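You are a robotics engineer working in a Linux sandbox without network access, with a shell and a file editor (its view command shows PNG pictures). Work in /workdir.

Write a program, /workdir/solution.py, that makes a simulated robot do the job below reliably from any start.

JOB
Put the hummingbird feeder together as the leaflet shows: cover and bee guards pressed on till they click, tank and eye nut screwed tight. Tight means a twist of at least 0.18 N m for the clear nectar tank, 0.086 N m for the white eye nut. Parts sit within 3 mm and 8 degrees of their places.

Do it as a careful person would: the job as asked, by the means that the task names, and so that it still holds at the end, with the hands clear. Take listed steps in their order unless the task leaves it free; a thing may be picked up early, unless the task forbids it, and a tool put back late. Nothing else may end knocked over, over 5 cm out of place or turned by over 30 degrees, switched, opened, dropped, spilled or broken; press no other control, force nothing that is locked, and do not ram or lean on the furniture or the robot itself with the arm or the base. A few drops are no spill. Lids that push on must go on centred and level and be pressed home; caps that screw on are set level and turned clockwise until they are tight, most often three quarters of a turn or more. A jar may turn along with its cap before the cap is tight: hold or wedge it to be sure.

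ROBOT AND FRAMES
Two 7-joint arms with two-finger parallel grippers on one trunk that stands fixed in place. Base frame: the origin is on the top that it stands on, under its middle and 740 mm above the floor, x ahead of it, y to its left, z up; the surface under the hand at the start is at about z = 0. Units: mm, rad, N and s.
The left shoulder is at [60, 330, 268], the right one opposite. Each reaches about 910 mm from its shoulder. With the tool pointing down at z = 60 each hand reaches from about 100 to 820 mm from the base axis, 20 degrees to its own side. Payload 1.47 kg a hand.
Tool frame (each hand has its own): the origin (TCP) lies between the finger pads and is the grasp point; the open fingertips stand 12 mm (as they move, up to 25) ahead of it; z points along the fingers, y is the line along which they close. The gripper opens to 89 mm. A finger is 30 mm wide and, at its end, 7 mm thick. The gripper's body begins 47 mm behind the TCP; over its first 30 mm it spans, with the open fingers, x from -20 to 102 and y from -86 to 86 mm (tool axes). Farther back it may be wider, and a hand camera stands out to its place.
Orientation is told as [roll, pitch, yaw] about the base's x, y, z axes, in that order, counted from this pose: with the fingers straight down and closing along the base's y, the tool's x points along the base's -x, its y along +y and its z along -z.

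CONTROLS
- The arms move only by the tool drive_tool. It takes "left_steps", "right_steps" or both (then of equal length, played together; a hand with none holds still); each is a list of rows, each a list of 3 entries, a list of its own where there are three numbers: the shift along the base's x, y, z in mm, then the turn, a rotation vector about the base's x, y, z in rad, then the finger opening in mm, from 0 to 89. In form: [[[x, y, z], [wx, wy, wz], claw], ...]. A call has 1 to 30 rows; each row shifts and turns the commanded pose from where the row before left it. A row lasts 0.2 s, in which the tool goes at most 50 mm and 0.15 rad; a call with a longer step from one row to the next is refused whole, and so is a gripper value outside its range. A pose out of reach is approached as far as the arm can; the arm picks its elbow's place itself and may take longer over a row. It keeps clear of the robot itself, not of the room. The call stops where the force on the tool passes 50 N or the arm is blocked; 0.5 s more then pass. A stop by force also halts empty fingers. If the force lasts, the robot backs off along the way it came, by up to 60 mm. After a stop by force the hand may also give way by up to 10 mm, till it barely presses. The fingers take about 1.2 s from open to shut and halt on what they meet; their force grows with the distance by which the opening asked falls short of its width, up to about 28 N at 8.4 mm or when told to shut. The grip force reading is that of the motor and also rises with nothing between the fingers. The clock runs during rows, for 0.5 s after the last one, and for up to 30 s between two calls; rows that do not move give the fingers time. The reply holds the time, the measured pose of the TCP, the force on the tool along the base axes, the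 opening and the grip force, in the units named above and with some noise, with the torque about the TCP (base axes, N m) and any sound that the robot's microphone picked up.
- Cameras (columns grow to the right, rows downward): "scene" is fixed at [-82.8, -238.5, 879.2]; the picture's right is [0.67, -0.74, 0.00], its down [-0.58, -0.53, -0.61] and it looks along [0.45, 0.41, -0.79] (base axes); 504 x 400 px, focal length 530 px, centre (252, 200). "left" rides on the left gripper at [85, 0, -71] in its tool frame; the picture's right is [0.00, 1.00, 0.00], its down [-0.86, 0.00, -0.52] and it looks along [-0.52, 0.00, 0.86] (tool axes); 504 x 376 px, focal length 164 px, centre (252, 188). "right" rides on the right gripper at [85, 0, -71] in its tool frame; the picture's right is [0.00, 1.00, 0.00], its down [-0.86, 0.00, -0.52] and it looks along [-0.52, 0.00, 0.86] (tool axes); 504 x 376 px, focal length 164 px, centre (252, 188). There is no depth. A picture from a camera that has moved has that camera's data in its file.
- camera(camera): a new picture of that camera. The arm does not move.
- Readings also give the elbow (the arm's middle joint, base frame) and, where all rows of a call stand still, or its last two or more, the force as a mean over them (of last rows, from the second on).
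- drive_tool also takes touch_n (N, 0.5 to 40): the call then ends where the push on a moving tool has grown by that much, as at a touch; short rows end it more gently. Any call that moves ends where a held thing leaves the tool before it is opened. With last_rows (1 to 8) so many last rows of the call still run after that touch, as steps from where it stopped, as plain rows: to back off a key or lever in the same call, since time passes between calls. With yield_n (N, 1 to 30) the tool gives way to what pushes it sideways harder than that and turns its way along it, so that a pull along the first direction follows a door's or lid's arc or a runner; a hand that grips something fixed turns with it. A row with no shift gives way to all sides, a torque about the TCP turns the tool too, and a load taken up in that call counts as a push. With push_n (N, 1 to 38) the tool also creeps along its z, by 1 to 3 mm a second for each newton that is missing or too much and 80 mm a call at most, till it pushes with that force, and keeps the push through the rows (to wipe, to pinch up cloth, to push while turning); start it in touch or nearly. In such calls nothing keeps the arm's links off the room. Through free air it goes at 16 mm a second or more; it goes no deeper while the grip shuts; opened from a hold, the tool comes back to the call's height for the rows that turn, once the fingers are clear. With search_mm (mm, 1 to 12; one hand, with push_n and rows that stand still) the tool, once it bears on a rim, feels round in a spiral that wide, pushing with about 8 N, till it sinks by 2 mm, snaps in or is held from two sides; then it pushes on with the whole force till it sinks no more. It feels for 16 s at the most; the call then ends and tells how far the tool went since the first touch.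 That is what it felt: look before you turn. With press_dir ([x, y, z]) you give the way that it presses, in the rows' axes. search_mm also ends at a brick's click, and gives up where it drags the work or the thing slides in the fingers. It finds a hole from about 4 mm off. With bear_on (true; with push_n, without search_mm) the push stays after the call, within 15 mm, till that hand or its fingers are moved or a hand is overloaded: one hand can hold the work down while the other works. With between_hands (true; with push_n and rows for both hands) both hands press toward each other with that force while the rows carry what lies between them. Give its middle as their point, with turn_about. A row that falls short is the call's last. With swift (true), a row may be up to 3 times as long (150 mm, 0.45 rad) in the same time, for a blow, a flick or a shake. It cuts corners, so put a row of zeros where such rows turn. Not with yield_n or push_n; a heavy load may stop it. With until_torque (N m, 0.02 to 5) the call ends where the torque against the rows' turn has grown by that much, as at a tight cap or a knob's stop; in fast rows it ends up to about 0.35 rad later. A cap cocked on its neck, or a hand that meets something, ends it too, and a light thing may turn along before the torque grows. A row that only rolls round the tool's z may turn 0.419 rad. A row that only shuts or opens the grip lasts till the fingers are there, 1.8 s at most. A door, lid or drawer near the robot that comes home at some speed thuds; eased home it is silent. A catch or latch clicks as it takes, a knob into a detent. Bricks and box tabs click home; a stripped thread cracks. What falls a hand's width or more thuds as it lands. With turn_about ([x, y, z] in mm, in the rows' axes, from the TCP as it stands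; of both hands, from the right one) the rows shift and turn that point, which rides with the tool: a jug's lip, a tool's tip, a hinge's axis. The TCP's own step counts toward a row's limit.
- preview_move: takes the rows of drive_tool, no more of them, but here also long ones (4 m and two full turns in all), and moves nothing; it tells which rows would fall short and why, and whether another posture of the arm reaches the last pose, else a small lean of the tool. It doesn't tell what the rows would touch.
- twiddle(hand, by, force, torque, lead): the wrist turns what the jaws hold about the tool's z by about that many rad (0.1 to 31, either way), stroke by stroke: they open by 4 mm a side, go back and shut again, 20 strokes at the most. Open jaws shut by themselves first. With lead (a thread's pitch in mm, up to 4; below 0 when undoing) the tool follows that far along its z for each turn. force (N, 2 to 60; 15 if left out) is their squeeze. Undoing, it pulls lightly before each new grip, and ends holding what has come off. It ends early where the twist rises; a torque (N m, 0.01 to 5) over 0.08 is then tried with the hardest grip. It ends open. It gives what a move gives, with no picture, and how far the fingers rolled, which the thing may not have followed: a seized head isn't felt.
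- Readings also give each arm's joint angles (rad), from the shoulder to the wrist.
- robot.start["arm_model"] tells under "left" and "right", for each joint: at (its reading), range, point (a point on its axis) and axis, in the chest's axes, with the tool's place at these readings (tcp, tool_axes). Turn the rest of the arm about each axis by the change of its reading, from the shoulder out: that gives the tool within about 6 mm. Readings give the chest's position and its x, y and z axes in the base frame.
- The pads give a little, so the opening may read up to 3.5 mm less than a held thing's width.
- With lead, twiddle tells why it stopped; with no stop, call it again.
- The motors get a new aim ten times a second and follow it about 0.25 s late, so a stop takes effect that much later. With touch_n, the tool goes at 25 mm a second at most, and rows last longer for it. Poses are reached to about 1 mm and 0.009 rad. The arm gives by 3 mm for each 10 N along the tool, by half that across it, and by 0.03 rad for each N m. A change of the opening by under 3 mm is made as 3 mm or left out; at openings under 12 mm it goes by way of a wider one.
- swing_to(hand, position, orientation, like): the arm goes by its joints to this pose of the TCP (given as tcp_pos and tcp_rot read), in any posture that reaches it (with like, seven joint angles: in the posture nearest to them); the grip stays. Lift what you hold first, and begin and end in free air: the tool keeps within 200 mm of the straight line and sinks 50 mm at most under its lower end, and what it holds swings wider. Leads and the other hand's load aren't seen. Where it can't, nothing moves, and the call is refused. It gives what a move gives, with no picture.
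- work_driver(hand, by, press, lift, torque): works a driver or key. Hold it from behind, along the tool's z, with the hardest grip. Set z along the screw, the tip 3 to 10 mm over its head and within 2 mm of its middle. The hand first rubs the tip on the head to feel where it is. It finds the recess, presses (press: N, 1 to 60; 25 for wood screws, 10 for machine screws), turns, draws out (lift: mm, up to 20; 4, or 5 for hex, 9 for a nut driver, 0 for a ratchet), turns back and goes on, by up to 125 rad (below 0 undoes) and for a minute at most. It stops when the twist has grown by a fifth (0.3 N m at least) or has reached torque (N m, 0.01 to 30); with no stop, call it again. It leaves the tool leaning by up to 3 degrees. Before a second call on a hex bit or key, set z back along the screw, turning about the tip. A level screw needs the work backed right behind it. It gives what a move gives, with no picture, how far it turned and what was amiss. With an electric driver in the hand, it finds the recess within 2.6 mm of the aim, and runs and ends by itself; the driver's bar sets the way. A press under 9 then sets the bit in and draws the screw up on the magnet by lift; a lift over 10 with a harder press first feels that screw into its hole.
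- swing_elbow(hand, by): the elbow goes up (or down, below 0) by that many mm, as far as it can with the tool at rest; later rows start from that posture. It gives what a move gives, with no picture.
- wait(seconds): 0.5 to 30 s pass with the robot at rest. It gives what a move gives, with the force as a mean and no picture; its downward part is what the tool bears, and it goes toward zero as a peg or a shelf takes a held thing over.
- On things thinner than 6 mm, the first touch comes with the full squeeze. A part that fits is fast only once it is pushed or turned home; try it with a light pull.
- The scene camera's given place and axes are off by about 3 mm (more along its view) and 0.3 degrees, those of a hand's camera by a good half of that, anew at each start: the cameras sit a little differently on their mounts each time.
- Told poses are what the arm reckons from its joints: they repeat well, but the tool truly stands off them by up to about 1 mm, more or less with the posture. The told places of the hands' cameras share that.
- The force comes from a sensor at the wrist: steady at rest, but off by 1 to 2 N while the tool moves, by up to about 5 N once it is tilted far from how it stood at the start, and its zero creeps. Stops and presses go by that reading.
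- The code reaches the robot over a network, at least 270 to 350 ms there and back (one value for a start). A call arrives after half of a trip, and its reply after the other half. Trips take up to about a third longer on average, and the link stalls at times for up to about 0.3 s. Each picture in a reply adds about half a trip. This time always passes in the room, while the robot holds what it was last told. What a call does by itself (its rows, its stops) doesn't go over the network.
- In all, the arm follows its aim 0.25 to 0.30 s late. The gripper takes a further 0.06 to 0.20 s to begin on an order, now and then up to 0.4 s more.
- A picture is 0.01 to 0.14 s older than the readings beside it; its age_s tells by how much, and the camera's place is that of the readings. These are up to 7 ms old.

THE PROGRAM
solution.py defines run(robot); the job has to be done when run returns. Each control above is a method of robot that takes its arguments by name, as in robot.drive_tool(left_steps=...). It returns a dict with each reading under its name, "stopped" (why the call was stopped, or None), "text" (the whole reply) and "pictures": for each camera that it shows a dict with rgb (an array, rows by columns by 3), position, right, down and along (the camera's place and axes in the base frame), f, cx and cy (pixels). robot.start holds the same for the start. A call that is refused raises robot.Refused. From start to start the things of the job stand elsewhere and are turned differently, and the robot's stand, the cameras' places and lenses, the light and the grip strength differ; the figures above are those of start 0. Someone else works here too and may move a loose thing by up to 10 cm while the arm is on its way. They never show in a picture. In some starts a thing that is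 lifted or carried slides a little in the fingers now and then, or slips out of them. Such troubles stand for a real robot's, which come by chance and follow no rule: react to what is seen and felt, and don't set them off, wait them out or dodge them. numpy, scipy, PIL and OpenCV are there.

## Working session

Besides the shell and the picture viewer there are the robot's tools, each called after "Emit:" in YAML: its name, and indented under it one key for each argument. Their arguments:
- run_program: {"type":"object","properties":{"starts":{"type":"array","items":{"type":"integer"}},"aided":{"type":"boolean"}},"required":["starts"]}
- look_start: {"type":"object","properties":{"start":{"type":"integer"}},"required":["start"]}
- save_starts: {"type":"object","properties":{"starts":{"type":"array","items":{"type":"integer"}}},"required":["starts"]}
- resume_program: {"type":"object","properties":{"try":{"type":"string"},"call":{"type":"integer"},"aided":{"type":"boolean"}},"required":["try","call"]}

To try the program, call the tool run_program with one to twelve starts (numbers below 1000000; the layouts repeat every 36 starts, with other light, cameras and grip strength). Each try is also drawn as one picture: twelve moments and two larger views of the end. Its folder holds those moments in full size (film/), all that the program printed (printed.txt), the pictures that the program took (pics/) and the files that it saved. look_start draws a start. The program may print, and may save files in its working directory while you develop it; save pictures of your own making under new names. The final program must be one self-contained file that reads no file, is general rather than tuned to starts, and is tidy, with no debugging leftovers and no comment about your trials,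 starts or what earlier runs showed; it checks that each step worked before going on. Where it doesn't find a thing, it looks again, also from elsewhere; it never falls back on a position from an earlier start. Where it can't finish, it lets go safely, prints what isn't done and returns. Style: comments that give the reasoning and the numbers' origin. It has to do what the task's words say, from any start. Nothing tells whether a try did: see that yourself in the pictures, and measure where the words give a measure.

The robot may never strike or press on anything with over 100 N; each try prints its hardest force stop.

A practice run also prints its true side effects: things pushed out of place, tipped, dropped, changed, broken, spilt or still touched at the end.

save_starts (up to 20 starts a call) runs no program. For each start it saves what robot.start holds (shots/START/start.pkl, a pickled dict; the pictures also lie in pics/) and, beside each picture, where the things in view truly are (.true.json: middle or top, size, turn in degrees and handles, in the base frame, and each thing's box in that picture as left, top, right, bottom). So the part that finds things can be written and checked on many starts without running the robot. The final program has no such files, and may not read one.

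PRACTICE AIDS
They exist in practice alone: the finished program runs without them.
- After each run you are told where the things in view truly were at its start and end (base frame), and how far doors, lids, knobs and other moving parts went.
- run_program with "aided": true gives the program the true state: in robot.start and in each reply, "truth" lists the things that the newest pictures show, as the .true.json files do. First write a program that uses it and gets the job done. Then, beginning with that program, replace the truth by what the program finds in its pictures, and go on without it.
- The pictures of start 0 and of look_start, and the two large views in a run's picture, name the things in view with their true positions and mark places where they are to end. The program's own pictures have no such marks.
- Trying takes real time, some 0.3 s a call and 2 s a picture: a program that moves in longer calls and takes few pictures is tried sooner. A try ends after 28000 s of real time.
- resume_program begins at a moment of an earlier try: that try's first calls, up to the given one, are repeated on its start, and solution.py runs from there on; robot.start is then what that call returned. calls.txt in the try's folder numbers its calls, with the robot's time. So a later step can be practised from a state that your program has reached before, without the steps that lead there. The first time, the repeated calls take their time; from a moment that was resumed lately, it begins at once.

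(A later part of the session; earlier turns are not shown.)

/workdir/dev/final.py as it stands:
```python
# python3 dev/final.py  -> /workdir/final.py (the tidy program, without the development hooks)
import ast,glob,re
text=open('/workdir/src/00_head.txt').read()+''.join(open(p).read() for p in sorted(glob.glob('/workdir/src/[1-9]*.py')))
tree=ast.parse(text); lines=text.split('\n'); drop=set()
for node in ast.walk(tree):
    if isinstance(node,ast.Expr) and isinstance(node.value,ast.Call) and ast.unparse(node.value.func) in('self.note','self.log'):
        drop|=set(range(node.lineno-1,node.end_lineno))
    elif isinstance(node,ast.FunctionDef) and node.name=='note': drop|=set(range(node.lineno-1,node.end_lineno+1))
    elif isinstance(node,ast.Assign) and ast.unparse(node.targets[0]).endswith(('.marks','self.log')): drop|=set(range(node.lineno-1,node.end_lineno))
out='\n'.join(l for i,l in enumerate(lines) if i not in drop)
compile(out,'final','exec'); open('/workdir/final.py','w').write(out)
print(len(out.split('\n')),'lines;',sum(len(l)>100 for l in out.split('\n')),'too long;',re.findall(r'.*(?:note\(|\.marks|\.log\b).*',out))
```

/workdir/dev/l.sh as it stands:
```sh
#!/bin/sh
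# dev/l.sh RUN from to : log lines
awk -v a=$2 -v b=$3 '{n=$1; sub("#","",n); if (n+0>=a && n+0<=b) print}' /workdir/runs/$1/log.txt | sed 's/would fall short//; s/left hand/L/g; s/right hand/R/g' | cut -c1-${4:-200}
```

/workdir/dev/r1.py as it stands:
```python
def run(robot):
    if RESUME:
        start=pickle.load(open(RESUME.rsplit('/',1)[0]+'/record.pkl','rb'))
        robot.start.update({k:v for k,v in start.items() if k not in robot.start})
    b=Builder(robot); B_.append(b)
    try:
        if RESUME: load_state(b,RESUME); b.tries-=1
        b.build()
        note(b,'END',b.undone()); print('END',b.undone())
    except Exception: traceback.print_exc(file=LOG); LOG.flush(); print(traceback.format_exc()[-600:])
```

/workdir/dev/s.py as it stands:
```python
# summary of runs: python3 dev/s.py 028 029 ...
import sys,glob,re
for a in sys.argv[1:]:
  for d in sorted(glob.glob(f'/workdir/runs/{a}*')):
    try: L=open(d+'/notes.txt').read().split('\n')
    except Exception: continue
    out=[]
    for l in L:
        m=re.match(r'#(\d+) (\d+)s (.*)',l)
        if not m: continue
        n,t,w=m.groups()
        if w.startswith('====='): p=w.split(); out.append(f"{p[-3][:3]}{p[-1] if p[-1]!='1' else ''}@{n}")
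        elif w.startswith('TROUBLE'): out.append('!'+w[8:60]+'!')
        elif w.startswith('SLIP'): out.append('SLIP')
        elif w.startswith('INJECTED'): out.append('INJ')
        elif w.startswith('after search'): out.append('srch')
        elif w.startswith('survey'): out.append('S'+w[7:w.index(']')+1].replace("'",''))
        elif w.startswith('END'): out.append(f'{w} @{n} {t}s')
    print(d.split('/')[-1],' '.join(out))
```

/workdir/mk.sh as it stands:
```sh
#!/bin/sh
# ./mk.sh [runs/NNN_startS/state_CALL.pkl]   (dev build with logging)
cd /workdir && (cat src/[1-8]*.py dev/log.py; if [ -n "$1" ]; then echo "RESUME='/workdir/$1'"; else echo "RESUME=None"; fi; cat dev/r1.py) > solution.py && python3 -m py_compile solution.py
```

```bash
cd /workdir && for r in 057_start77 057_start108 057_start74; do echo == $r; grep -B4 -A7 "TROUBLE\|failed" runs/$r/notes.txt | cut -c1-210; done; awk -F'[# ]' '$2>=47 && $2<=135' runs/057_start76/notes.txt | cut -c1-200
```

```text
== 057_start77
#92 146s mount left [-2.39  0.09  1.46  0.38  3.19  4.77] 0.88 5 [372.9 219.6   0. ] yaw -1.2 tilt 0.1
#92 146s plan cover [299.  465.8   0.2] yaw 1.8 tilt 0.2 left Seat cost 0.21 w 42.0 lean 0>0 to [373. 219.  16.]
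#97 152s inspect cover True [299.9 466.3   0.3] yaw 1.6 tilt 0.2  21
#97 152s plan cover [299.9 466.3   0.3] yaw 1.6 tilt 0.2 left Seat cost 0.20 w 42.0 lean 0>0 to [373. 219.  16.]
#104 161s TROUBLE the grip on the cover failed
#104 161s ===== cover try 2
#104 161s plan cover [299.9 466.3   0.3] yaw 1.6 tilt 0.2 left Seat cost 0.22 w 42.0 lean 0>0 to [373. 219.  16.]
#110 168s inspect cover False [299.9 466.3   0.3] yaw 1.6 tilt 0.2  21
#110 168s plan cover [318.4 411.3   0.2] yaw 8.5 tilt 0.1 left Seat cost 0.26 w 42.0 lean 0>0 to [373. 219.  16.]
#116 175s inspect cover True [318.5 410.9   0.1] yaw 8.6 tilt 0.0  21
#116 175s plan cover [318.5 410.9   0.1] yaw 8.6 tilt 0.0 left Seat cost 0.26 w 42.0 lean 0>0 to [373. 219.  16.]
#129 194s held cover [ 0.01 -0.12  0.02] [-0.09  0.26 -0.24] moved 0.29 found 0.86 0.87
== 057_start108
#291 442s ===== flower try 1
#291 443s plan flower [557.1 -34.9   0. ] yaw 31.4 tilt 0.2 left Seat cost 0.64 w 32.4 lean 0>0 to [415. 277.  28.]
#298 450s inspect flower True [557.5 -33.2   0. ] yaw 30.8 tilt 0.0  19
#298 450s plan flower [557.5 -33.2   0. ] yaw 30.8 tilt 0.0 left Seat cost 0.64 w 32.4 lean 0>0 to [415. 277.  28.]
#305 456s TROUBLE the grip on the flower failed
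#305 456s ===== flower try 2
#305 456s plan flower [557.5 -33.2   0. ] yaw 30.8 tilt 0.0 left Seat cost 0.66 w 32.4 lean 0>0 to [415. 277.  28.]
#311 462s inspect flower False [557.5 -33.2   0. ] yaw 30.8 tilt 0.0  19
#311 462s plan flower [516.3 -82.8   0. ] yaw 31.6 tilt 0.1 left Seat cost 0.62 w 32.4 lean 0>0 to [415. 277.  28.]
#316 468s inspect flower True [516.4 -83.2   0. ] yaw 31.7 tilt 0.0  19
#316 468s plan flower [516.4 -83.2   0. ] yaw 31.7 tilt 0.0 left Seat cost 0.62 w 32.4 lean 0>0 to [415. 277.  28.]
#327 481s held flower [-1.58  0.33  1.4 ] [ 0.33 -1.15  0.11] moved 0.54 found 0.75 0.76
== 057_start74
#510 740s ===== bee guard try 1
#510 741s plan bee guard [325.1  38.5   0. ] yaw 14.5 tilt 0.3 left Seat cost 0.86 w 16.0 lean 0>0 to [410. 229.  39.]
#515 745s inspect bee guard True [325.   38.3   0.1] yaw 11.9 tilt 0.5  19
#515 745s plan bee guard [325.   38.3   0.1] yaw 11.9 tilt 0.5 left Seat cost 0.86 w 16.0 lean 1>0 to [410. 229.  39.]
#522 751s TROUBLE the grip on the bee guard failed
#522 751s ===== bee guard try 2
#522 752s plan bee guard [325.   38.3   0.1] yaw 11.9 tilt 0.5 left Seat cost 0.86 w 16.0 lean 1>0 to [410. 229.  39.]
#527 756s inspect bee guard False [325.   38.3   0.1] yaw 11.9 tilt 0.5  19
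#527 757s plan bee guard [374.7 -31.8   0.1] yaw 0.5 tilt 0.6 left Seat cost 0.86 w 16.0 lean 1>0 to [410. 229.  39.]
#531 761s inspect bee guard True [374.9 -31.5   0.1] yaw 4.5 tilt 0.5  19
#531 761s plan bee guard [374.9 -31.5   0.1] yaw 4.5 tilt 0.5 left Seat cost 0.86 w 16.0 lean 1>0 to [410. 229.  39.]
#546 780s held bee guard [-3.57 -0.06  4.49] [0.52 4.51 0.01] moved 0.72 found 0.78 0.86
#47 87s survey [] bar0:0.64 blo0:0.61 hat0:0.88 bas0:0.76 cov0:0.76 flo0:0.78 tan1:0.77 flo0:0.74 flo0:0.72 flo0:0.70 nut1:0.66 per0:0.66 moa0:0.62 per0:0.59 per0:0.58 per0:0.55 gua0:0.72 gua0:0.66 gu
#47 87s ===== cover try 1
#47 90s plan cover [209.4 485.7   0.2] yaw 20.3 tilt 0.1 left Spot cost 1.08 w 42.0 lean 15>15 to [160. 680.   0.]
#56 108s inspect cover True [210.2 485.4   0.2] yaw 20.4 tilt 0.2  20
#56 108s plan cover [210.2 485.4   0.2] yaw 20.4 tilt 0.2 left Spot cost 0.87 w 42.0 lean 15>15 to [240. 660.   0.]
#71 124s held cover [-0.19  1.66 -1.18] [ 0.07 -0.3  -0.04] moved 2.49 found 0.51 0.85
#78 139s ===== cover try 2
#78 140s plan cover [240.5 660.4   0.6] yaw -74.8 tilt 0.3 left Seat cost 0.68 w 42.0 lean 0>0 to [260. 166.  17.]
#95 160s mount left [ 1.35 -1.56  1.09  0.95 -4.63 -0.19] 0.86 5 [258.9 165.7   0. ] yaw 0.6 tilt 0.1
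#95 160s plan cover [240.5 660.4   0.6] yaw -74.8 tilt 0.3 left Seat cost 0.38 w 42.0 lean 0>0 to [260. 166.  17.]
#101 166s inspect cover True [240.1 660.2   0.3] yaw 15.3 tilt 0.2  20
#101 167s plan cover [240.1 660.2   0.3] yaw 15.3 tilt 0.2 left Seat cost 0.38 w 42.0 lean 0>0 to [260. 166.  17.]
#114 185s held cover [ 1.51  0.27 -0.61] [-0.03 -0.07 -0.05] moved 1.23 found 0.61 0.90
#123 206s touch cover [-0.44 -0.    0.91]
#124 209s press 15 [ 1.1 -0.9 -0.3] [-0.8  1.4 12.5] []
#125 211s press 22 [ 1.4 -1.  -0.5] [-3.7  2.3 20.3] []
#126 214s press 28 [ 1.4 -1.  -0.7] [-3.6  2.2 26.3] []
#127 217s press 33 [ 1.1 -1.  -2.9] [-1.5  1.6 32.1] ['snap']
#134 226s feeder covered basin [259.3 164.5  16. ] yaw -0.1 tilt 0.0 0.91 turn 0.00 0.91 [259.3 164.5  16. ] yaw -0.1 tilt 0.0
#134 226s ===== perch try 1
#134 226s plan perch [ 81.4 203.   11.8] yaw -149.5 tilt 19.7 right Seat cost 3.23 w 13.0 lean 20>0 to [334. 164.  28.]
```

```bash
cd /workdir && python3 dev/final.py && ./mk.sh
```

```text
3039 lines; 0 too long; ['            r, g, b = cv2.split(np.log(rgb / table))', '            return r - g, g - b, b * max(1.0, 0.55 / math.log(261 / table[2]))']
```

Emit:
run_program:
  starts: [78,79,80,81,82,83]

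```text
start 78: the program ran to its end; ended at 1576 s after 928 calls; force stops 0; side effects: none; picture: runs/058_start78/film.png
truly, at the start (base frame, mm): feeder basin middle [344.0, -151.0, 12.0], turned -99.0 degrees; green perch middle [370.0, -316.0, 8.0], turned 95.0 degrees; white feeder flower middle [346.0, -482.0, 6.0], turned 179.0 degrees; green perch middle [480.0, -267.0, 8.0], turned -111.0 degrees; white feeder flower middle [195.0, -82.0, 6.0], turned -70.0 degrees; green perch middle [208.0, -97.0, 8.0], turned 25.0 degrees; green perch middle [512.0, -383.0, 8.0], turned 42.0 degrees; white feeder flower middle [417.0, -499.0, 6.0], turned -150.0 degrees; red rain hat middle [522.0, 86.0, 15.0], turned -69.0 degrees; green ant moat middle [366.0, 207.0, 11.0], turned 89.0 degrees; feeder cover middle [306.0, 60.0, 16.0], turned -86.0 degrees; yellow bee guard middle [307.0, -267.0, 8.0], turned 122.0 degrees; yellow bee guard middle [217.0, -178.0, 8.0], turned -83.0 degrees; yellow bee guard middle [379.0, -261.0, 8.0], turned 1.0 degrees; yellow bee guard middle [584.0, -521.0, 8.0], turned 124.0 degrees; clear nectar tank middle [310.0, 354.0, 27.0], turned 180.0 degrees
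truly, at the end (base frame, mm): feeder basin middle [349.0, -154.0, 12.0], turned -142.0 degrees; green perch middle [353.0, -244.0, 29.0], turned -88.0 degrees; white feeder flower middle [350.0, -199.0, 34.0], turned 129.0 degrees; green perch middle [345.0, -64.0, 29.0], turned 92.0 degrees; white feeder flower middle [302.0, -156.0, 34.0], turned -179.0 degrees; green perch middle [439.0, -151.0, 29.0], turned 2.0 degrees; white feeder flower middle [395.0, -151.0, 34.0], turned 74.0 degrees; green perch middle [259.0, -158.0, 29.0], turned -178.0 degrees; white feeder flower middle [347.0, -108.0, 34.0], turned 164.0 degrees; red rain hat middle [349.0, -154.0, 151.0], turned -111.0 degrees; green ant moat middle [349.0, -154.0, 177.0], turned 61.0 degrees; feeder cover middle [349.0, -154.0, 32.0], turned -178.0 degrees; yellow bee guard middle [347.0, -108.0, 47.0], turned -117.0 degrees; yellow bee guard middle [303.0, -156.0, 47.0], turned -34.0 degrees; clear nectar tank middle [349.0, -154.0, 114.0], turned 125.0 degrees; white eye nut middle [349.0, -154.0, 209.0], turned -16.0 degrees
The tank is screwed on with 0.29 N m.
The eye nut is screwed on with 0.15 N m.
END []

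start 79: the program ran to its end; ended at 2350 s after 1263 calls; force stops 0; side effects: none; picture: runs/058_start79/film.png
truly, at the start (base frame, mm): feeder basin middle [456.0, -62.0, 12.0], turned 121.0 degrees; green perch middle [206.0, -88.0, 8.0], turned -10.0 degrees; white feeder flower middle [330.0, -402.0, 6.0], turned 44.0 degrees; green perch middle [541.0, -402.0, 8.0], turned -34.0 degrees; white feeder flower middle [550.0, -490.0, 6.0], turned 114.0 degrees; green perch middle [412.0, -344.0, 8.0], turned 14.0 degrees; white feeder flower middle [467.0, -214.0, 6.0], turned 88.0 degrees; green perch middle [379.0, -293.0, 8.0], turned -106.0 degrees; white feeder flower middle [413.0, -446.0, 6.0], turned -164.0 degrees; red rain hat middle [471.0, 236.0, 15.0], turned -101.0 degrees; green ant moat middle [252.0, 479.0, 11.0], turned 66.0 degrees; feeder cover middle [248.0, 231.0, 16.0], turned 106.0 degrees; yellow bee guard middle [392.0, 105.0, 8.0], turned -159.0 degrees; yellow bee guard middle [314.0, 3.0, 8.0], turned -173.0 degrees; yellow bee guard middle [156.0, -274.0, 8.0], turned 176.0 degrees; yellow bee guard middle [260.0, -110.0, 8.0], turned 64.0 degrees
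truly, at the end (base frame, mm): feeder basin middle [455.0, -61.0, 12.0], turned 74.0 degrees; green perch middle [389.0, -122.0, 29.0], turned -137.0 degrees; white feeder flower middle [422.0, -90.0, 34.0], turned 78.0 degrees; green perch middle [516.0, -127.0, 29.0], turned -47.0 degrees; white feeder flower middle [490.0, -30.0, 34.0], turned -31.0 degrees; green perch middle [394.0, 6.0, 29.0], turned 133.0 degrees; white feeder flower middle [487.0, -94.0, 34.0], turned 24.0 degrees; green perch middle [521.0, 1.0, 29.0], turned 43.0 degrees; white feeder flower middle [423.0, -26.0, 34.0], turned 132.0 degrees; red rain hat middle [455.0, -61.0, 151.0], turned -149.0 degrees; green ant moat middle [455.0, -60.0, 177.0], turned -58.0 degrees; feeder cover middle [455.0, -61.0, 32.0], turned 43.0 degrees; yellow bee guard middle [424.0, -27.0, 47.0], turned 123.0 degrees; yellow bee guard middle [486.0, -94.0, 47.0], turned 106.0 degrees; yellow bee guard middle [421.0, -92.0, 47.0], turned 172.0 degrees; clear nectar tank middle [455.0, -61.0, 114.0], turned 31.0 degrees
The tank is screwed on with 0.28 N m.
The eye nut is screwed on with 0.13 N m.
END []

start 80: the program ran to its end; ended at 2131 s after 1101 calls; force stops 0; side effects: none; picture: runs/058_start80/film.png
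truly, at the start (base frame, mm): feeder basin middle [306.0, 157.0, 12.0], turned -96.0 degrees; green perch middle [255.0, 26.0, 8.0], turned -19.0 degrees; white feeder flower middle [413.0, 56.0, 6.0], turned 158.0 degrees; green perch middle [309.0, -48.0, 8.0], turned -123.0 degrees; white feeder flower middle [285.0, -165.0, 6.0], turned -110.0 degrees; green perch middle [158.0, 85.0, 8.0], turned 163.0 degrees; white feeder flower middle [72.0, -169.0, 6.0], turned -104.0 degrees; green perch middle [41.0, -98.0, 8.0], turned -53.0 degrees; white feeder flower middle [219.0, -187.0, 6.0], turned -178.0 degrees; red rain hat middle [425.0, 375.0, 15.0], turned -92.0 degrees; feeder cover middle [212.0, 345.0, 16.0], turned -88.0 degrees; yellow bee guard middle [222.0, -34.0, 8.0], turned -33.0 degrees; yellow bee guard middle [366.0, -197.0, 8.0], turned 154.0 degrees; yellow bee guard middle [320.0, -291.0, 8.0], turned 8.0 degrees; yellow bee guard middle [353.0, 24.0, 8.0], turned -129.0 degrees; clear nectar tank middle [219.0, 511.0, 27.0], turned 145.0 degrees
truly, at the end (base frame, mm): feeder basin middle [305.0, 176.0, 12.0], turned 175.0 degrees; green perch middle [337.0, 91.0, 29.0], turned -69.0 degrees; green perch middle [273.0, 260.0, 29.0], turned 111.0 degrees; white feeder flower middle [320.0, 133.0, 34.0], turned 148.0 degrees; green perch middle [389.0, 207.0, 29.0], turned 21.0 degrees; white feeder flower middle [288.0, 220.0, 34.0], turned 112.0 degrees; green perch middle [220.0, 144.0, 29.0], turned -159.0 degrees; white feeder flower middle [261.0, 160.0, 34.0], turned 128.0 degrees; red rain hat middle [305.0, 175.0, 151.0], turned 171.0 degrees; green ant moat middle [305.0, 176.0, 177.0], turned 110.0 degrees; feeder cover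 middle [305.0, 176.0, 32.0], turned -69.0 degrees; yellow bee guard middle [262.0, 159.0, 47.0], turned -68.0 degrees; white eye nut middle [305.0, 176.0, 209.0], turned -176.0 degrees; drying block middle [340.0, 525.0, 11.0], turned -90.0 degrees; honey biscuit box middle [215.0, -975.0, 20.0], turned 0.0 degrees
The tank is screwed on with 0.30 N m.
The eye nut is screwed on with 0.16 N m.
END []

start 81: the program ran to its end; ended at 1687 s after 931 calls; force stops 0; side effects: none; picture: runs/058_start81/film.png
truly, at the start (base frame, mm): feeder basin middle [381.0, -9.0, 12.0], turned 180.0 degrees; green perch middle [388.0, -244.0, 8.0], turned 33.0 degrees; white feeder flower middle [406.0, -160.0, 6.0], turned 109.0 degrees; green perch middle [393.0, -385.0, 8.0], turned -147.0 degrees; white feeder flower middle [616.0, -275.0, 6.0], turned -130.0 degrees; green perch middle [518.0, -39.0, 8.0], turned 59.0 degrees; green perch middle [313.0, -274.0, 13.0], turned -111.0 degrees; white feeder flower middle [562.0, -337.0, 6.0], turned 102.0 degrees; red rain hat middle [470.0, 236.0, 15.0], turned -107.0 degrees; green ant moat middle [358.0, 410.0, 11.0], turned -78.0 degrees; feeder cover middle [282.0, 208.0, 16.0], turned -90.0 degrees; yellow bee guard middle [584.0, -418.0, 8.0], turned -70.0 degrees; yellow bee guard middle [450.0, -230.0, 8.0], turned -86.0 degrees; yellow bee guard middle [333.0, -117.0, 8.0], turned -148.0 degrees; yellow bee guard middle [345.0, -195.0, 8.0], turned 175.0 degrees; clear nectar tank middle [266.0, 452.0, 27.0], turned 23.0 degrees
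truly, at the end (base frame, mm): feeder basin middle [389.0, -12.0, 12.0], turned 148.0 degrees; white feeder flower middle [434.0, -20.0, 34.0], turned 60.0 degrees; green perch middle [301.0, 7.0, 29.0], turned 168.0 degrees; white feeder flower middle [343.0, -2.0, 34.0], turned 169.0 degrees; green perch middle [477.0, -31.0, 29.0], turned -12.0 degrees; green perch middle [370.0, -100.0, 29.0], turned -102.0 degrees; white feeder flower middle [378.0, -57.0, 34.0], turned -174.0 degrees; red rain hat middle [389.0, -12.0, 151.0], turned -166.0 degrees; green ant moat middle [389.0, -11.0, 177.0], turned -168.0 degrees; feeder cover middle [389.0, -12.0, 32.0], turned -102.0 degrees; yellow bee guard middle [379.0, -57.0, 47.0], turned 2.0 degrees; yellow bee guard middle [434.0, -22.0, 47.0], turned 176.0 degrees; yellow bee guard middle [344.0, -2.0, 47.0], turned 168.0 degrees; clear nectar tank middle [389.0, -12.0, 114.0], turned -114.0 degrees; white eye nut middle [389.0, -12.0, 209.0], turned -128.0 degrees
The tank is screwed on with 0.29 N m.
The eye nut is screwed on with 0.14 N m.
END []

start 82: the program ran to its end; ended at 1795 s after 976 calls; force stops 0; side effects: none; picture: runs/058_start82/film.png
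truly, at the start (base frame, mm): feeder basin middle [556.0, 48.0, 12.0], turned -11.0 degrees; green perch middle [210.0, -85.0, 8.0], turned -40.0 degrees; white feeder flower middle [682.0, 103.0, 6.0], turned -108.0 degrees; green perch middle [448.0, -80.0, 8.0], turned 58.0 degrees; white feeder flower middle [406.0, -180.0, 6.0], turned 102.0 degrees; green perch middle [224.0, 163.0, 8.0], turned -58.0 degrees; white feeder flower middle [334.0, -49.0, 6.0], turned -159.0 degrees; green perch middle [405.0, 40.0, 13.0], turned 13.0 degrees; white feeder flower middle [532.0, -106.0, 6.0], turned -134.0 degrees; red rain hat middle [846.0, -161.0, 15.0], turned 162.0 degrees; green ant moat middle [865.0, 306.0, 11.0], turned -7.0 degrees; feeder cover middle [815.0, 45.0, 16.0], turned 180.0 degrees; yellow bee guard middle [473.0, -182.0, 8.0], turned 126.0 degrees; yellow bee guard middle [451.0, 223.0, 8.0], turned -36.0 degrees; yellow bee guard middle [425.0, -25.0, 8.0], turned -127.0 degrees; yellow bee guard middle [364.0, 291.0, 8.0], turned -42.0 degrees
truly, at the end (base frame, mm): feeder basin middle [561.0, 45.0, 12.0], turned -37.0 degrees; green perch middle [563.0, 135.0, 29.0], turned 89.0 degrees; white feeder flower middle [561.0, 91.0, 34.0], turned 161.0 degrees; green perch middle [560.0, -45.0, 29.0], turned -91.0 degrees; white feeder flower middle [608.0, 45.0, 34.0], turned 71.0 degrees; green perch middle [471.0, 46.0, 29.0], turned 179.0 degrees; white feeder flower middle [514.0, 44.0, 34.0], turned -109.0 degrees; green perch middle [651.0, 43.0, 29.0], turned -1.0 degrees; white feeder flower middle [560.0, -2.0, 34.0], turned -163.0 degrees; red rain hat middle [561.0, 45.0, 151.0], turned 175.0 degrees; green ant moat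 middle [561.0, 45.0, 177.0], turned -54.0 degrees; feeder cover middle [561.0, 45.0, 32.0], turned 89.0 degrees; yellow bee guard middle [607.0, 44.0, 47.0], turned 78.0 degrees; yellow bee guard middle [562.0, 91.0, 47.0], turned -98.0 degrees; yellow bee guard middle [561.0, -1.0, 47.0], turned -161.0 degrees; yellow bee guard middle [515.0, 45.0, 47.0], turned -41.0 degrees
The tank is screwed on with 0.30 N m.
The eye nut is screwed on with 0.13 N m.
END []

start 83: the program ran to its end; ended at 1868 s after 1069 calls; force stops 0; side effects: none; picture: runs/058_start83/film.png
truly, at the start (base frame, mm): feeder basin middle [340.0, 78.0, 12.0], turned 8.0 degrees; green perch middle [444.0, 22.0, 8.0], turned 160.0 degrees; white feeder flower middle [292.0, -29.0, 6.0], turned -79.0 degrees; green perch middle [402.0, -275.0, 8.0], turned 157.0 degrees; white feeder flower middle [221.0, 116.0, 6.0], turned -138.0 degrees; green perch middle [200.0, -434.0, 8.0], turned -129.0 degrees; white feeder flower middle [167.0, -328.0, 6.0], turned -83.0 degrees; green perch middle [383.0, -109.0, 8.0], turned -34.0 degrees; white feeder flower middle [355.0, -423.0, 6.0], turned -78.0 degrees; red rain hat middle [626.0, 281.0, 15.0], turned -3.0 degrees; green ant moat middle [224.0, 498.0, 11.0], turned -110.0 degrees; feeder cover middle [303.0, 258.0, 16.0], turned -96.0 degrees; yellow bee guard middle [508.0, 133.0, 8.0], turned -85.0 degrees; yellow bee guard middle [464.0, 124.0, 8.0], turned -90.0 degrees; yellow bee guard middle [337.0, -209.0, 8.0], turned 133.0 degrees; yellow bee guard middle [542.0, -348.0, 8.0], turned 33.0 degrees
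truly, at the end (base frame, mm): feeder basin middle [345.0, 81.0, 12.0], turned -46.0 degrees; green perch middle [420.0, 30.0, 29.0], turned -34.0 degrees; green perch middle [270.0, 131.0, 29.0], turned 146.0 degrees; white feeder flower middle [318.0, 43.0, 34.0], turned 164.0 degrees; green perch middle [295.0, 6.0, 29.0], turned -124.0 degrees; red rain hat middle [345.0, 81.0, 151.0], turned -65.0 degrees; green ant moat middle [345.0, 81.0, 177.0], turned 140.0 degrees; feeder cover middle [345.0, 81.0, 32.0], turned -124.0 degrees; clear nectar tank middle [345.0, 81.0, 114.0], turned -120.0 degrees; white eye nut middle [345.0, 81.0, 209.0], turned -146.0 degrees
The tank is screwed on with 0.29 N m.
The eye nut is screwed on with 0.14 N m.
END []
```

```bash
cd /workdir && python3 dev/s.py 058; python3 dev/ends.py 058 79:455,-61 82:561,45 83:345,81
```

```text
058_start78 S[] cov@46 per@96 per@132 per@164 per@196 flo@227 flo@255 flo2@293 flo@328 flo@360 gua@392 gua@424 gua@457 gua@521 !the grip on the bee guard failed! gua2@538 tan@576 SLIP tan2@617 hat@679 moa@718 nut@745 nut2@768 nut3@797 END [] @928 2025s
058_start79 S[] cov@49 per@98 per@131 per@167 !the perch has slipped out! per2@187 per3@215 per@255 flo@285 flo@313 flo@345 flo@372 !the flower has slipped out! flo2@394 SLIP flo3@419 flo4@457 flo5@492 flo6@526 flo7@565 gua@598 gua@633 gua@666 gua@704 gua2@730 tan@762 tan2@796 SLIP tan3@831 SLIP tan4@859 SLIP tan5@893 SLIP tan6@927 SLIP hat@992 moa@1029 nut@1080 nut2@1104 nut3@1139 END [] @1263 2731s
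058_start80 S[] cov@46 !the grip on the cover failed! cov2@77 SLIP cov3@111 per@163 per@191 per@221 per@253 per2@290 flo@328 flo@362 flo@392 flo@422 gua@459 !the grip on the bee guard failed! gua2@471 gua@508 gua@551 gua@600 tan@654 tan2@682 tan3@723 hat@787 moa@822 moa2@856 nut@887 nut2@911 nut3@938 nut4@970 END [] @1101 2706s
058_start81 S[] cov@48 per@100 per@133 per@171 per2@198 per@232 flo@262 flo@290 flo@318 flo@366 gua@403 gua@446 gua@478 gua@518 tan@550 SLIP tan2@577 hat@639 moa@670 nut@702 nut2@750 !the right hand did not arrive (stopped in row 3 (rig! nut3@753 !the right hand did not arrive (stopped in row 1 (rig! nut4@756 !the right hand did not arrive (stopped in row 2 (rig! nut5@759 !the right hand did not arrive (stopped in row 1 (rig! nut6@762 !the right hand did not arrive (stopped in row 1 (rig! nut7@765 nut8@798 END [] @931 2277s
058_start82 S[] cov@35 per@88 per2@114 per@144 per@175 per@207 flo@238 flo@264 flo@295 flo@328 gua@357 gua@403 gua@443 gua@473 tan@516 tan2@583 tan3@614 SLIP tan4@648 hat@714 hat2@742 moa@776 nut@806 nut2@832 END [] @976 2410s
058_start83 S[] cov@48 per@98 per@132 per@162 per@195 flo@230 flo@263 flo@294 flo@327 S[] flo2@391 gua@429 gua@478 gua@520 gua@563 tan@599 SLIP tan2@628 hat@711 !the grip on the rain hat failed! hat2@729 moa@770 nut@801 nut2@845 nut3@875 END [] @1069 2688s
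```

View /workdir/v/a.png

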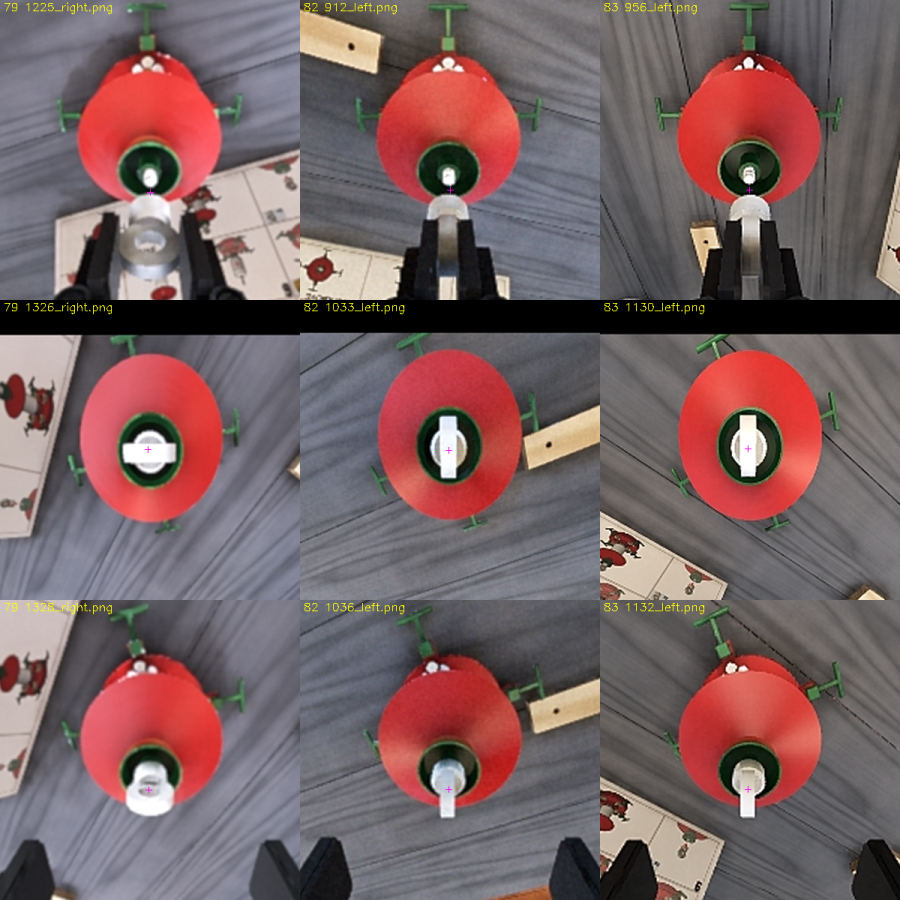

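```bash
cd /workdir && awk -F'[# ]' '$2>=700 && $2<=800' runs/058_start81/notes.txt | cut -c1-330; dev/l.sh 058_start81 722 768 260
```

```text
#702 1208s feeder rain hat [388.  -10.4  16. ] yaw -81.5 tilt 0.0 0.89 turn 2.00 0.89 [388.3 -10.2  16. ] yaw -79.5 tilt 0.0
#702 1208s seated ant moat 0.86 0.84
#702 1209s ===== eye nut try 1
#702 1210s plan eye nut [163.6 286.6  14.2] yaw 171.8 tilt 103.3 right Spot cost 13.78 w 29.4 lean 51>51 to [418. 230.  14.]
#718 1236s inspect eye nut True [163.4 287.   14.3] yaw 171.6 tilt 103.9  19
#718 1237s plan eye nut [163.4 287.   14.3] yaw 171.6 tilt 103.9 right Spot cost 13.66 w 29.4 lean 51>51 to [418. 230.  14.]
#735 1261s held eye nut [ 0.29 -0.28  0.11] [ 0.12 -1.3   0.63] moved 0.51 found 0.91 0.89
#750 1294s ===== eye nut try 2
#750 1300s plan eye nut [418.6 230.2  13.6] yaw 119.9 tilt 103.2 right Spot cost 4.76 w 29.4 lean 28>58 to [474. 222.   3.]
#753 1307s TROUBLE the right hand did not arrive (stopped in row 3 (right hand): the arm was blocked (arm near the robot's body); the commanded pose is now the measured one)
#753 1307s ===== eye nut try 3
#753 1313s plan eye nut [418.6 230.2  13.6] yaw 119.9 tilt 103.2 right Spot cost 4.76 w 29.4 lean 28>58 to [474. 222.   3.]
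#756 1320s TROUBLE the right hand did not arrive (stopped in row 1 (right hand): the arm was blocked (arm near the robot's body); the commanded pose is now the measured one)
#756 1320s ===== eye nut try 4
#756 1327s plan eye nut [418.6 230.2  13.6] yaw 119.9 tilt 103.2 right Spot cost 4.76 w 29.4 lean 28>58 to [474. 222.   3.]
#759 1333s TROUBLE the right hand did not arrive (stopped in row 2 (right hand): the arm was blocked (arm near the robot's body); the commanded pose is now the measured one)
#759 1333s ===== eye nut try 5
#759 1339s plan eye nut [418.6 230.2  13.6] yaw 119.9 tilt 103.2 right Spot cost 4.76 w 29.4 lean 28>58 to [474. 222.   3.]
#762 1345s TROUBLE the right hand did not arrive (stopped in row 1 (right hand): the arm was blocked (arm near the robot's body); the commanded pose is now the measured one)
#762 1345s ===== eye nut try 6
#762 1352s plan eye nut [418.6 230.2  13.6] yaw 119.9 tilt 103.2 right Spot cost 4.76 w 29.4 lean 28>58 to [474. 222.   3.]
#765 1357s TROUBLE the right hand did not arrive (stopped in row 1 (right hand): the arm was blocked (arm near the robot's body); the commanded pose is now the measured one)
#765 1357s ===== eye nut try 7
#765 1363s plan eye nut [418.6 230.2  13.6] yaw 119.9 tilt 103.2 right Spot cost 4.76 w 29.4 lean 28>58 to [474. 222.   3.]
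#777 1384s inspect eye nut True [418.2 231.3  14.2] yaw 119.9 tilt 103.8  19
#777 1388s plan eye nut [418.2 231.3  14.2] yaw 119.9 tilt 103.8 right Spot cost 4.81 w 29.4 lean 29>58 to [474. 222.   3.]
#790 1404s held eye nut [-1.46 -0.31  2.02] [1.75 0.21 0.05] moved 0.66 found 0.77 0.80
#798 1421s ===== eye nut try 8
#798 1421s plan eye nut [474.2 221.    4.2] yaw 74.8 tilt 16.8 left Seat cost 0.80 w 8.2 lean 17>0 to [388. -10. 188.]
722 dri r 1  p [156.6, 234.1, 43.1] r [-0.    0.9  -1.72] F [1.2, 0.3, 0.9] Tz 0.16 op 40.7 sw -17 q7 0.379 
723 dri r 1  p [155.7, 234.7, 42.9] r [-0.    0.9  -1.72] F [1.2, 0.1, 1.1] Tz 0.16 op 40.7 sw -17 q7 0.379 
724 dri r 6 {'touch_n': 5} p [158.1, 251.3, 29.8] r [ 0.    0.89 -1.72] F [1.0, -0.3, 1.0] Tz 0.14 op 40.7 sw -17 q7 0.387 
725 dri r 1  p [157.9, 251.1, 29.8] r [ 0.    0.89 -1.72] F [0.9, -0.1, 1.2] Tz 0.14 op 28.8 sw -17 q7 0.387 
726 dri r 2  p [158.2, 250.8, 52.2] r [ 0.    0.89 -1.71] F [1.1, 0.0, 1.1] Tz 0.14 op 28.8 sw -15 q7 0.38 
727 pre r 
728 dri r 30  p [321.9, 179.9, 181.9] r [-0.15  0.66 -2.56] F [0.8, -0.1, 1.0] Tz 0.07 op 28.8 sw 12 q7 1.518 
729 dri r 8  p [257.5, 206.5, 57.5] r [-0.01  0.89 -2.62] F [0.5, -0.1, 1.1] Tz 0.07 op 28.8 sw 25 q7 2.311 
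730 swi r 0 {'by': 400} p [257.8, 206.7, 57.4] r [-0.01  0.89 -2.62] F [0.9, -0.2, 0.9] Tz 0.08 op 28.8 sw 14 q7 2.363 ['R out of reach, approached as far as the arm can: row 1']
731 cam r 
732 pre r 
733 dri r 3  p [339.4, 184.8, 57.2] r [-0.    0.88 -2.62] F [0.5, 0.2, 1.2] Tz 0.02 op 28.8 sw 12 q7 2.34 
734 swi r 0 {'by': 400} p [339.5, 184.7, 57.2] r [ 0.    0.88 -2.62] F [0.7, 0.1, 1.0] Tz 0.04 op 28.8 sw 12 q7 2.34 ['R out of reach, approached as far as the arm can: row 1']
735 cam r 
#735 1261s held eye nut [ 0.29 -0.28  0.11] [ 0.12 -1.3   0.63] moved 0.51 found 0.91 0.89
736 swi r 0 {'by': 400} p [339.5, 184.7, 57.2] r [ 0.    0.88 -2.62] F [0.9, 0.1, 1.2] Tz 0.05 op 28.8 sw 12 q7 2.34 ['R out of reach, approached as far as the arm can: row 1']
737 pre r 
738 dri r 25  p [322.0, 154.1, 440.0] r [ 0.   -0.01 -2.61] F [0.7, -0.1, 0.6] Tz 0.0 op 28.8 sw 26 q7 0.707 
739 swi r 0 {'by': 400} p [322.8, 154.2, 440.2] r [ 0.   -0.01 -2.61] F [0.6, -0.2, 1.0] Tz 0.0 op 28.8 sw 16 q7 0.646 ['R out of reach, approached as far as the arm can: row 1']
740 swi r 0 {'position': [440.1, -330.0, 440.0], 'orientation': [0.0, 0.0, 3.141592653589793], 'like': [-4.440892098500626e-14, -0.2619701262197906, 3.5083047578154947e-14, 1.6995655228313735, 9.222239867851829e-15, 1.7039972569782098, -8.881784197001252e-15]}
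741 pre r 
742 dri r 27  p [387.0, 210.4, 67.4] r [ 0.    0.89 -2.62] F [0.6, 0.0, 1.1] Tz 0.04 op 28.8 sw -46 q7 1.393 
743 swi r 0 {'by': 400} p [386.9, 210.7, 67.2] r [ 0.    0.89 -2.62] F [0.8, 0.0, 0.9] Tz 0.05 op 28.8 sw -20 q7 -0.398 ['R out of reach, approached as far as the arm can: row 1']
744 dri r 13 {'touch_n': 4} p [386.6, 211.6, 42.4] r [ 0.    0.89 -2.62] F [0.8, 0.2, 0.8] Tz 0.04 op 28.8 sw -20 q7 -0.253 
745 dri r 1  p [387.4, 212.5, 42.3] r [ 0.01  0.88 -2.61] F [0.5, -0.2, 0.9] Tz 0.06 op 28.8 sw -21 q7 -0.279 
746 dri r 1  p [386.4, 212.5, 42.5] r [-0.01  0.88 -2.62] F [0.4, -0.2, 0.7] Tz 0.06 op 28.8 sw -19 q7 -0.241 
747 dri r 1  p [386.8, 212.5, 42.3] r [ 0.    0.89 -2.62] F [0.6, -0.1, 0.9] Tz 0.05 op 28.8 sw -20 q7 -0.262 
748 dri r 12 {'touch_n': 3} p [387.3, 212.2, 29.6] r [ 0.    0.89 -2.62] F [1.0, 0.1, 1.6] Tz 0.06 op 28.8 sw -19 q7 -0.213 ['stopped in row 10 (R): touch']
749 dri r 1  p [387.3, 212.2, 29.5] r [ 0.    0.89 -2.62] F [0.8, 0.2, 1.2] Tz 0.03 op 40.7 sw -19 q7 -0.213 
750 dri r 2  p [373.1, 204.5, 43.4] r [ 0.    0.89 -2.62] F [0.8, 0.3, 0.9] Tz 0.03 op 40.7 sw -21 q7 -0.176 
#750 1294s ===== eye nut try 2
#750 1300s plan eye nut [418.6 230.2  13.6] yaw 119.9 tilt 103.2 right Spot cost 4.76 w 29.4 lean 28>58 to [474. 222.   3.]
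751 swi r 0 {'by': 400} p [373.3, 204.5, 43.3] r [ 0.    0.89 -2.62] F [0.9, -0.3, 0.6] Tz 0.07 op 40.7 sw -16 q7 -0.298 ['R out of reach, approached as far as the arm can: row 1']
752 pre r 
753 dri r 25  p [338.0, 187.6, 72.4] r [ 0.    0.89 -2.62] F [0.4, 0.0, 1.1] Tz 0.02 op 40.7 sw -42 q7 0.941 ['stops so far: 1', "stopped in row 3 (R): the arm was blocked (arm near the robot's body)"]
#753 1307s TROUBLE the R did not arrive (stopped in row 3 (R): the arm was blocked (arm near the robot's body); the commanded pose is now the measured one)
#753 1307s ===== eye nut try 3
#753 1313s plan eye nut [418.6 230.2  13.6] yaw 119.9 tilt 103.2 right Spot cost 4.76 w 29.4 lean 28>58 to [474. 222.   3.]
754 swi r 0 {'by': 400} p [339.2, 188.0, 72.2] r [ 0.    0.89 -2.62] F [0.6, 0.0, 0.9] Tz 0.04 op 40.7 sw -15 q7 -0.386 ['R out of reach, approached as far as the arm can: row 1', 'stops so far: 1']
755 pre r 
756 dri r 18  p [339.8, 186.8, 71.6] r [ 0.01  0.89 -2.62] F [1.0, -0.1, 0.8] Tz 0.08 op 40.7 sw -35 q7 0.305 ['stops so far: 2', "stopped in row 1 (R): the arm was blocked (arm near the robot's body)"]
#756 1320s TROUBLE the R did not arrive (stopped in row 1 (R): the arm was blocked (arm near the robot's body); the commanded pose is now the measured one)
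#756 1320s ===== eye nut try 4
#756 1327s plan eye nut [418.6 230.2  13.6] yaw 119.9 tilt 103.2 right Spot cost 4.76 w 29.4 lean 28>58 to [474. 222.   3.]
757 swi r 0 {'by': 400} p [339.9, 187.2, 71.6] r [ 0.01  0.89 -2.62] F [0.9, -0.2, 0.5] Tz 0.08 op 40.7 sw -8 q7 -0.468 ['R out of reach, approached as far as the arm can: row 1', 'stops so far: 2']
758 pre r 
759 dri r 18  p [340.4, 186.9, 72.6] r [ 0.01  0.89 -2.62] F [0.4, -0.1, 0.9] Tz 0.04 op 40.7 sw -38 q7 0.456 ['stops so far: 3', "stopped in row 2 (R): the arm was blocked (arm near the robot's body)"]
#759 1333s TROUBLE the R did not arrive (stopped in row 2 (R): the arm was blocked (arm near the robot's body); the commanded pose is now the measured one)
#759 1333s ===== eye nut try 5
#759 1339s plan eye nut [418.6 230.2  13.6] yaw 119.9 tilt 103.2 right Spot cost 4.76 w 29.4 lean 28>58 to [474. 222.   3.]
760 swi r 0 {'by': 400} p [340.6, 186.6, 72.1] r [ 0.01  0.89 -2.62] F [0.5, -0.1, 1.0] Tz 0.06 op 40.7 sw -38 q7 0.456 ['R out of reach, approached as far as the arm can: row 1', 'stops so far: 3']
761 pre r 
762 dri r 18  p [340.6, 186.7, 72.2] r [ 0.01  0.89 -2.62] F [0.9, -0.3, 1.0] Tz 0.09 op 40.7 sw -38 q7 0.456 ['stops so far: 4', "stopped in row 1 (R): the arm was blocked (arm near the robot's body)"]
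#762 1345s TROUBLE the R did not arrive (stopped in row 1 (R): the arm was blocked (arm near the robot's body); the commanded pose is now the measured one)
#762 1345s ===== eye nut try 6
#762 1352s plan eye nut [418.6 230.2  13.6] yaw 119.9 tilt 103.2 right Spot cost 4.76 w 29.4 lean 28>58 to [474. 222.   3.]
763 swi r 0 {'by': 400} p [340.6, 186.6, 72.1] r [ 0.01  0.89 -2.62] F [0.7, -0.3, 1.1] Tz 0.07 op 40.7 sw -38 q7 0.456 ['R out of reach, approached as far as the arm can: row 1', 'stops so far: 4']
764 pre r 
765 dri r 18  p [340.7, 186.5, 72.1] r [ 0.01  0.89 -2.62] F [0.5, 0.0, 0.8] Tz 0.03 op 40.7 sw -38 q7 0.456 ['stops so far: 5', "stopped in row 1 (R): the arm was blocked (arm near the robot's body)"]
#765 1357s TROUBLE the R did not arrive (stopped in row 1 (R): the arm was blocked (arm near the robot's body); the commanded pose is now the measured one)
#765 1357s ===== eye nut try 7
#765 1363s plan eye nut [418.6 230.2  13.6] yaw 119.9 tilt 103.2 right Spot cost 4.76 w 29.4 lean 28>58 to [474. 222.   3.]
766 swi r 0 {'by': 400} p [340.6, 186.6, 72.1] r [ 0.01  0.89 -2.62] F [0.2, 0.1, 1.1] Tz 0.01 op 40.7 sw -38 q7 0.456 ['R out of reach, approached as far as the arm can: row 1', 'stops so far: 5']
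767 pre r 
768 dri r 18  p [321.7, 154.3, 440.4] r [-0.    0.   -2.62] F [0.2, 0.2, 0.7] Tz 0.0 op 40.7 sw -41 q7 0.302 ['stops so far: 5']
```

```bash
cd /workdir && cat src/70_move.py
```

```text
# ======================================================================================
# Moving about
# ======================================================================================

class Trouble(Exception):
    """A step has not worked. It may be tried again after a new look."""


class Load:
    """A part in a hand. G: the tool's pose in the part's frame. origin: where it lay."""

    def __init__(self, hand, kind, G, width, origin):
        self.hand, self.kind, self.G, self.width, self.origin = hand, kind, G, width, origin
        self.slid = False       # whether it has been seen or felt to move between the pads
        self.astray = False     # whether it has moved so far that its pose is unknown
        self.weight = 0.0       # the upward force read just before it was lowered to its seat


HIGH = 350.0        # a tool at this height clears the leaflet (265 mm) and the finished feeder


class Mover:
    """Takes the hands from place to place, one at a time while the other waits aside."""

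    def __init__(self, robot):
        self.rig, self.scene = Rig(robot), Scene()
        self.load = None            # the Load while a part is held
        self.aside = set()          # the hands that are parked
        self.bumps = 0              # moves that were stopped by a force
        self.lost = None            # a place where things have to be looked at anew

    def room(self, hand, without=None, now=False):
        """The room with the other arm as it stands now, or else as it will stand once parked."""
        rig, idle = self.rig, other(hand)
        q = rig.joints(idle)
        if not now and idle not in self.aside:
            q = next((rig.arms[idle].posture(T) for T in self.parking_places(idle)), q)
        return Room(rig.arms[hand], np.r_[MAST, rig.arms[idle].balls(q)],
                    [t for t in self.scene.things if t is not without], self.scene.leaflet)

    def state(self, hand):
        """The opening that the fingers have or are going to, and the hand's load."""
        load = self.load if self.load is not None and self.load.hand == hand else None
        return max(self.rig.asked[hand], self.rig.opening(hand)), load

    def holds(self):
        """The pads give, so the opening may read 3.5 mm less than the part is wide."""
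        return self.rig.opening(self.load.hand) > max(self.load.width - 5, 1.2)

    def move(self, hand, poses, **options):
        """A drive that has to arrive."""
        stopped = self.rig.drive(hand, poses, **options)
        self.check_arrival(hand, poses[-1], stopped)

    def check_arrival(self, hand, goal, stopped):
        if self.state(hand)[1] is not None and not self.holds():
            raise Trouble(f"the {self.load.kind.name} has slipped out")
        # The arm may still be on its way, or have been sprung by a push when it set out.
        for again in (lambda: self.rig.stand(hand, 3), lambda: self.rig.drive(hand, [goal], mm=4)):
            if not stopped and 3 < norm((goal - self.rig.tool(hand))[:3, 3]) < 20:
                stopped = again()
        off = inv(goal) @ self.rig.tool(hand)
        if "force" in (stopped or ""):
            self.bumps, self.lost = self.bumps + 1, self.rig.tool(hand)[:3, 3]
        if stopped or norm(off[:3, 3]) > 4 or norm(rotvec(off)) > 0.06:
            raise Trouble(f"the {hand} hand did not arrive ({stopped or 'out of reach'})")

    def rise(self, hand, z):
        T = self.rig.tool(hand)
        if T[2, 3] < z - 2:
            self.rig.drive(hand, [shifted(T, (z - T[2, 3]) * EZ)])

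    def elbow_up(self, hand):
        rig = self.rig
        if not rig.arms[hand].is_up(rig.joints(hand), 24 * DEG):
            rig.call("swing_elbow", hand=hand, by=400)

    def right_posture(self, hand):
        """Brings the arm into the postures that the planning counts on, by its joints if need be.
        Such a swing may sink by 50 mm and stray by 200 mm, so it is made high up."""
        rig, arm = self.rig, self.rig.arms[hand]
        self.elbow_up(hand)
        if arm.is_up(rig.joints(hand), 45 * DEG):
            return
        azimuth, radius, _, roll, *_ = arm.polar(rig.tool(hand))
        high_up = arm.pose_at(azimuth, np.clip(radius, 330, 550), HIGH + 90, roll)
        if not self.follow_route(hand, high_up):
            self.rise(hand, HIGH + 90)
        room = self.room(hand, now=True)
        poses = [arm.pose_at(arm.side * a * DEG, 380, HIGH + 90) for a in (0, 30, -30, 60)]
        for T in sorted(poses, key=lambda T: -min(room.behind(T[:3, 3]), 250)):
            angles = Rotation.from_matrix(T[:3, :3] @ DOWN).as_euler("xyz")
            try:
                rig.call("swing_to", hand=hand, position=T[:3, 3].tolist(),
                         orientation=angles.tolist(), like=arm.posture(T).tolist())
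                return
            except rig.robot.Refused:
                continue

    def get_ready(self):
        """Lifts both hands and turns their last joints away from the ends of their range."""
        for hand in HANDS:
            self.rise(hand, HIGH)
            arm = self.rig.arms[hand]
            at = arm.polar(self.rig.tool(hand), self.rig.joints(hand))
            self.rig.drive(hand, [arm.pose_at(*at[:3], np.clip(at[3], -1.8, 1.8))])
            self.right_posture(hand)

    def parking_places(self, hand):
        """High up, and as far from the other arm as the railing allows."""
        arm = self.rig.arms[hand]
        room = Room(arm, MAST, [], self.scene.leaflet)
        for azimuth, radius in itertools.product((60, 85, 110, 135, 35, 15, 0, -15),
                                                 (400, 330, 270)):
            T = arm.pose_at(arm.side * azimuth * DEG, radius, HIGH)
            if room.allows(T, 89.0):
                yield T

    def step_aside(self, hand):
        if hand not in self.aside:
            self.right_posture(hand)
            places = itertools.islice(self.parking_places(hand), 5)
            if any(self.follow_route(hand, T) for T in places):
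                self.aside.add(hand)

    def visit(self, hand, goal, opening=None):
        """Takes a hand to a pose, where empty fingers get that opening; False: there is no way."""
        self.step_aside(other(hand))
        self.aside.discard(hand)
        self.right_posture(hand)
        opening = opening if self.state(hand)[1] is None else None
        if self.follow_route(hand, goal, opening):
            return True
        # A hand that seems to be inside something is so only by a mistake; it feels its way up.
        at = self.rig.tool(hand)
        if at[2, 3] > 200 or self.room(hand, now=True).gaps(at, *self.state(hand))[0] > -5:
            return False
        self.rig.drive(hand, [shifted(at, 150 * EZ)], mm=5, touch_n=4)
        return self.follow_route(hand, goal, opening)

    def can_look_from(self, room, hand, T):
        """Empty fingers are opened wide for a picture."""
        opening, load = self.state(hand)
        return room.allows(T, 89.0 if load is None else opening, load)

    def travel(self, hand, goal):
        if not self.visit(hand, goal):
            raise Trouble(f"there is no free way for the {hand} hand")

    def follow_route(self, hand, goal, opening=None):
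        """Takes the first free way that the robot's own preview passes; False if there is none."""
        rig = self.rig
        router = Router(self.room(hand, now=True), rig.tool(hand), rig.joints(hand), goal,
                        *self.state(hand))
        for legs in router.ways():
            stride = max(2, math.ceil(sum(map(len, legs)) / (ROWS - len(legs))))
            rows = rig.rows(hand, [T for leg in legs for T in leg[::-stride][::-1]], np.inf, np.inf)
            if len(rows) > 1 and not rig.in_reach(hand, rows):
                continue
            rows, at = [], None
            for leg in legs:        # a still row at each corner keeps the arm from cutting it
                rows += rig.still(hand, int(at is not None)) + rig.rows(hand, leg, start=at)
                at = leg[-1]
            if opening not in (None, rig.asked[hand]):
                rig.asked[hand] = opening
                rows += rig.still(hand, 1)
            self.check_arrival(hand, goal, rig.play(hand, rows))
            self.elbow_up(hand)
            return True
        return False
```

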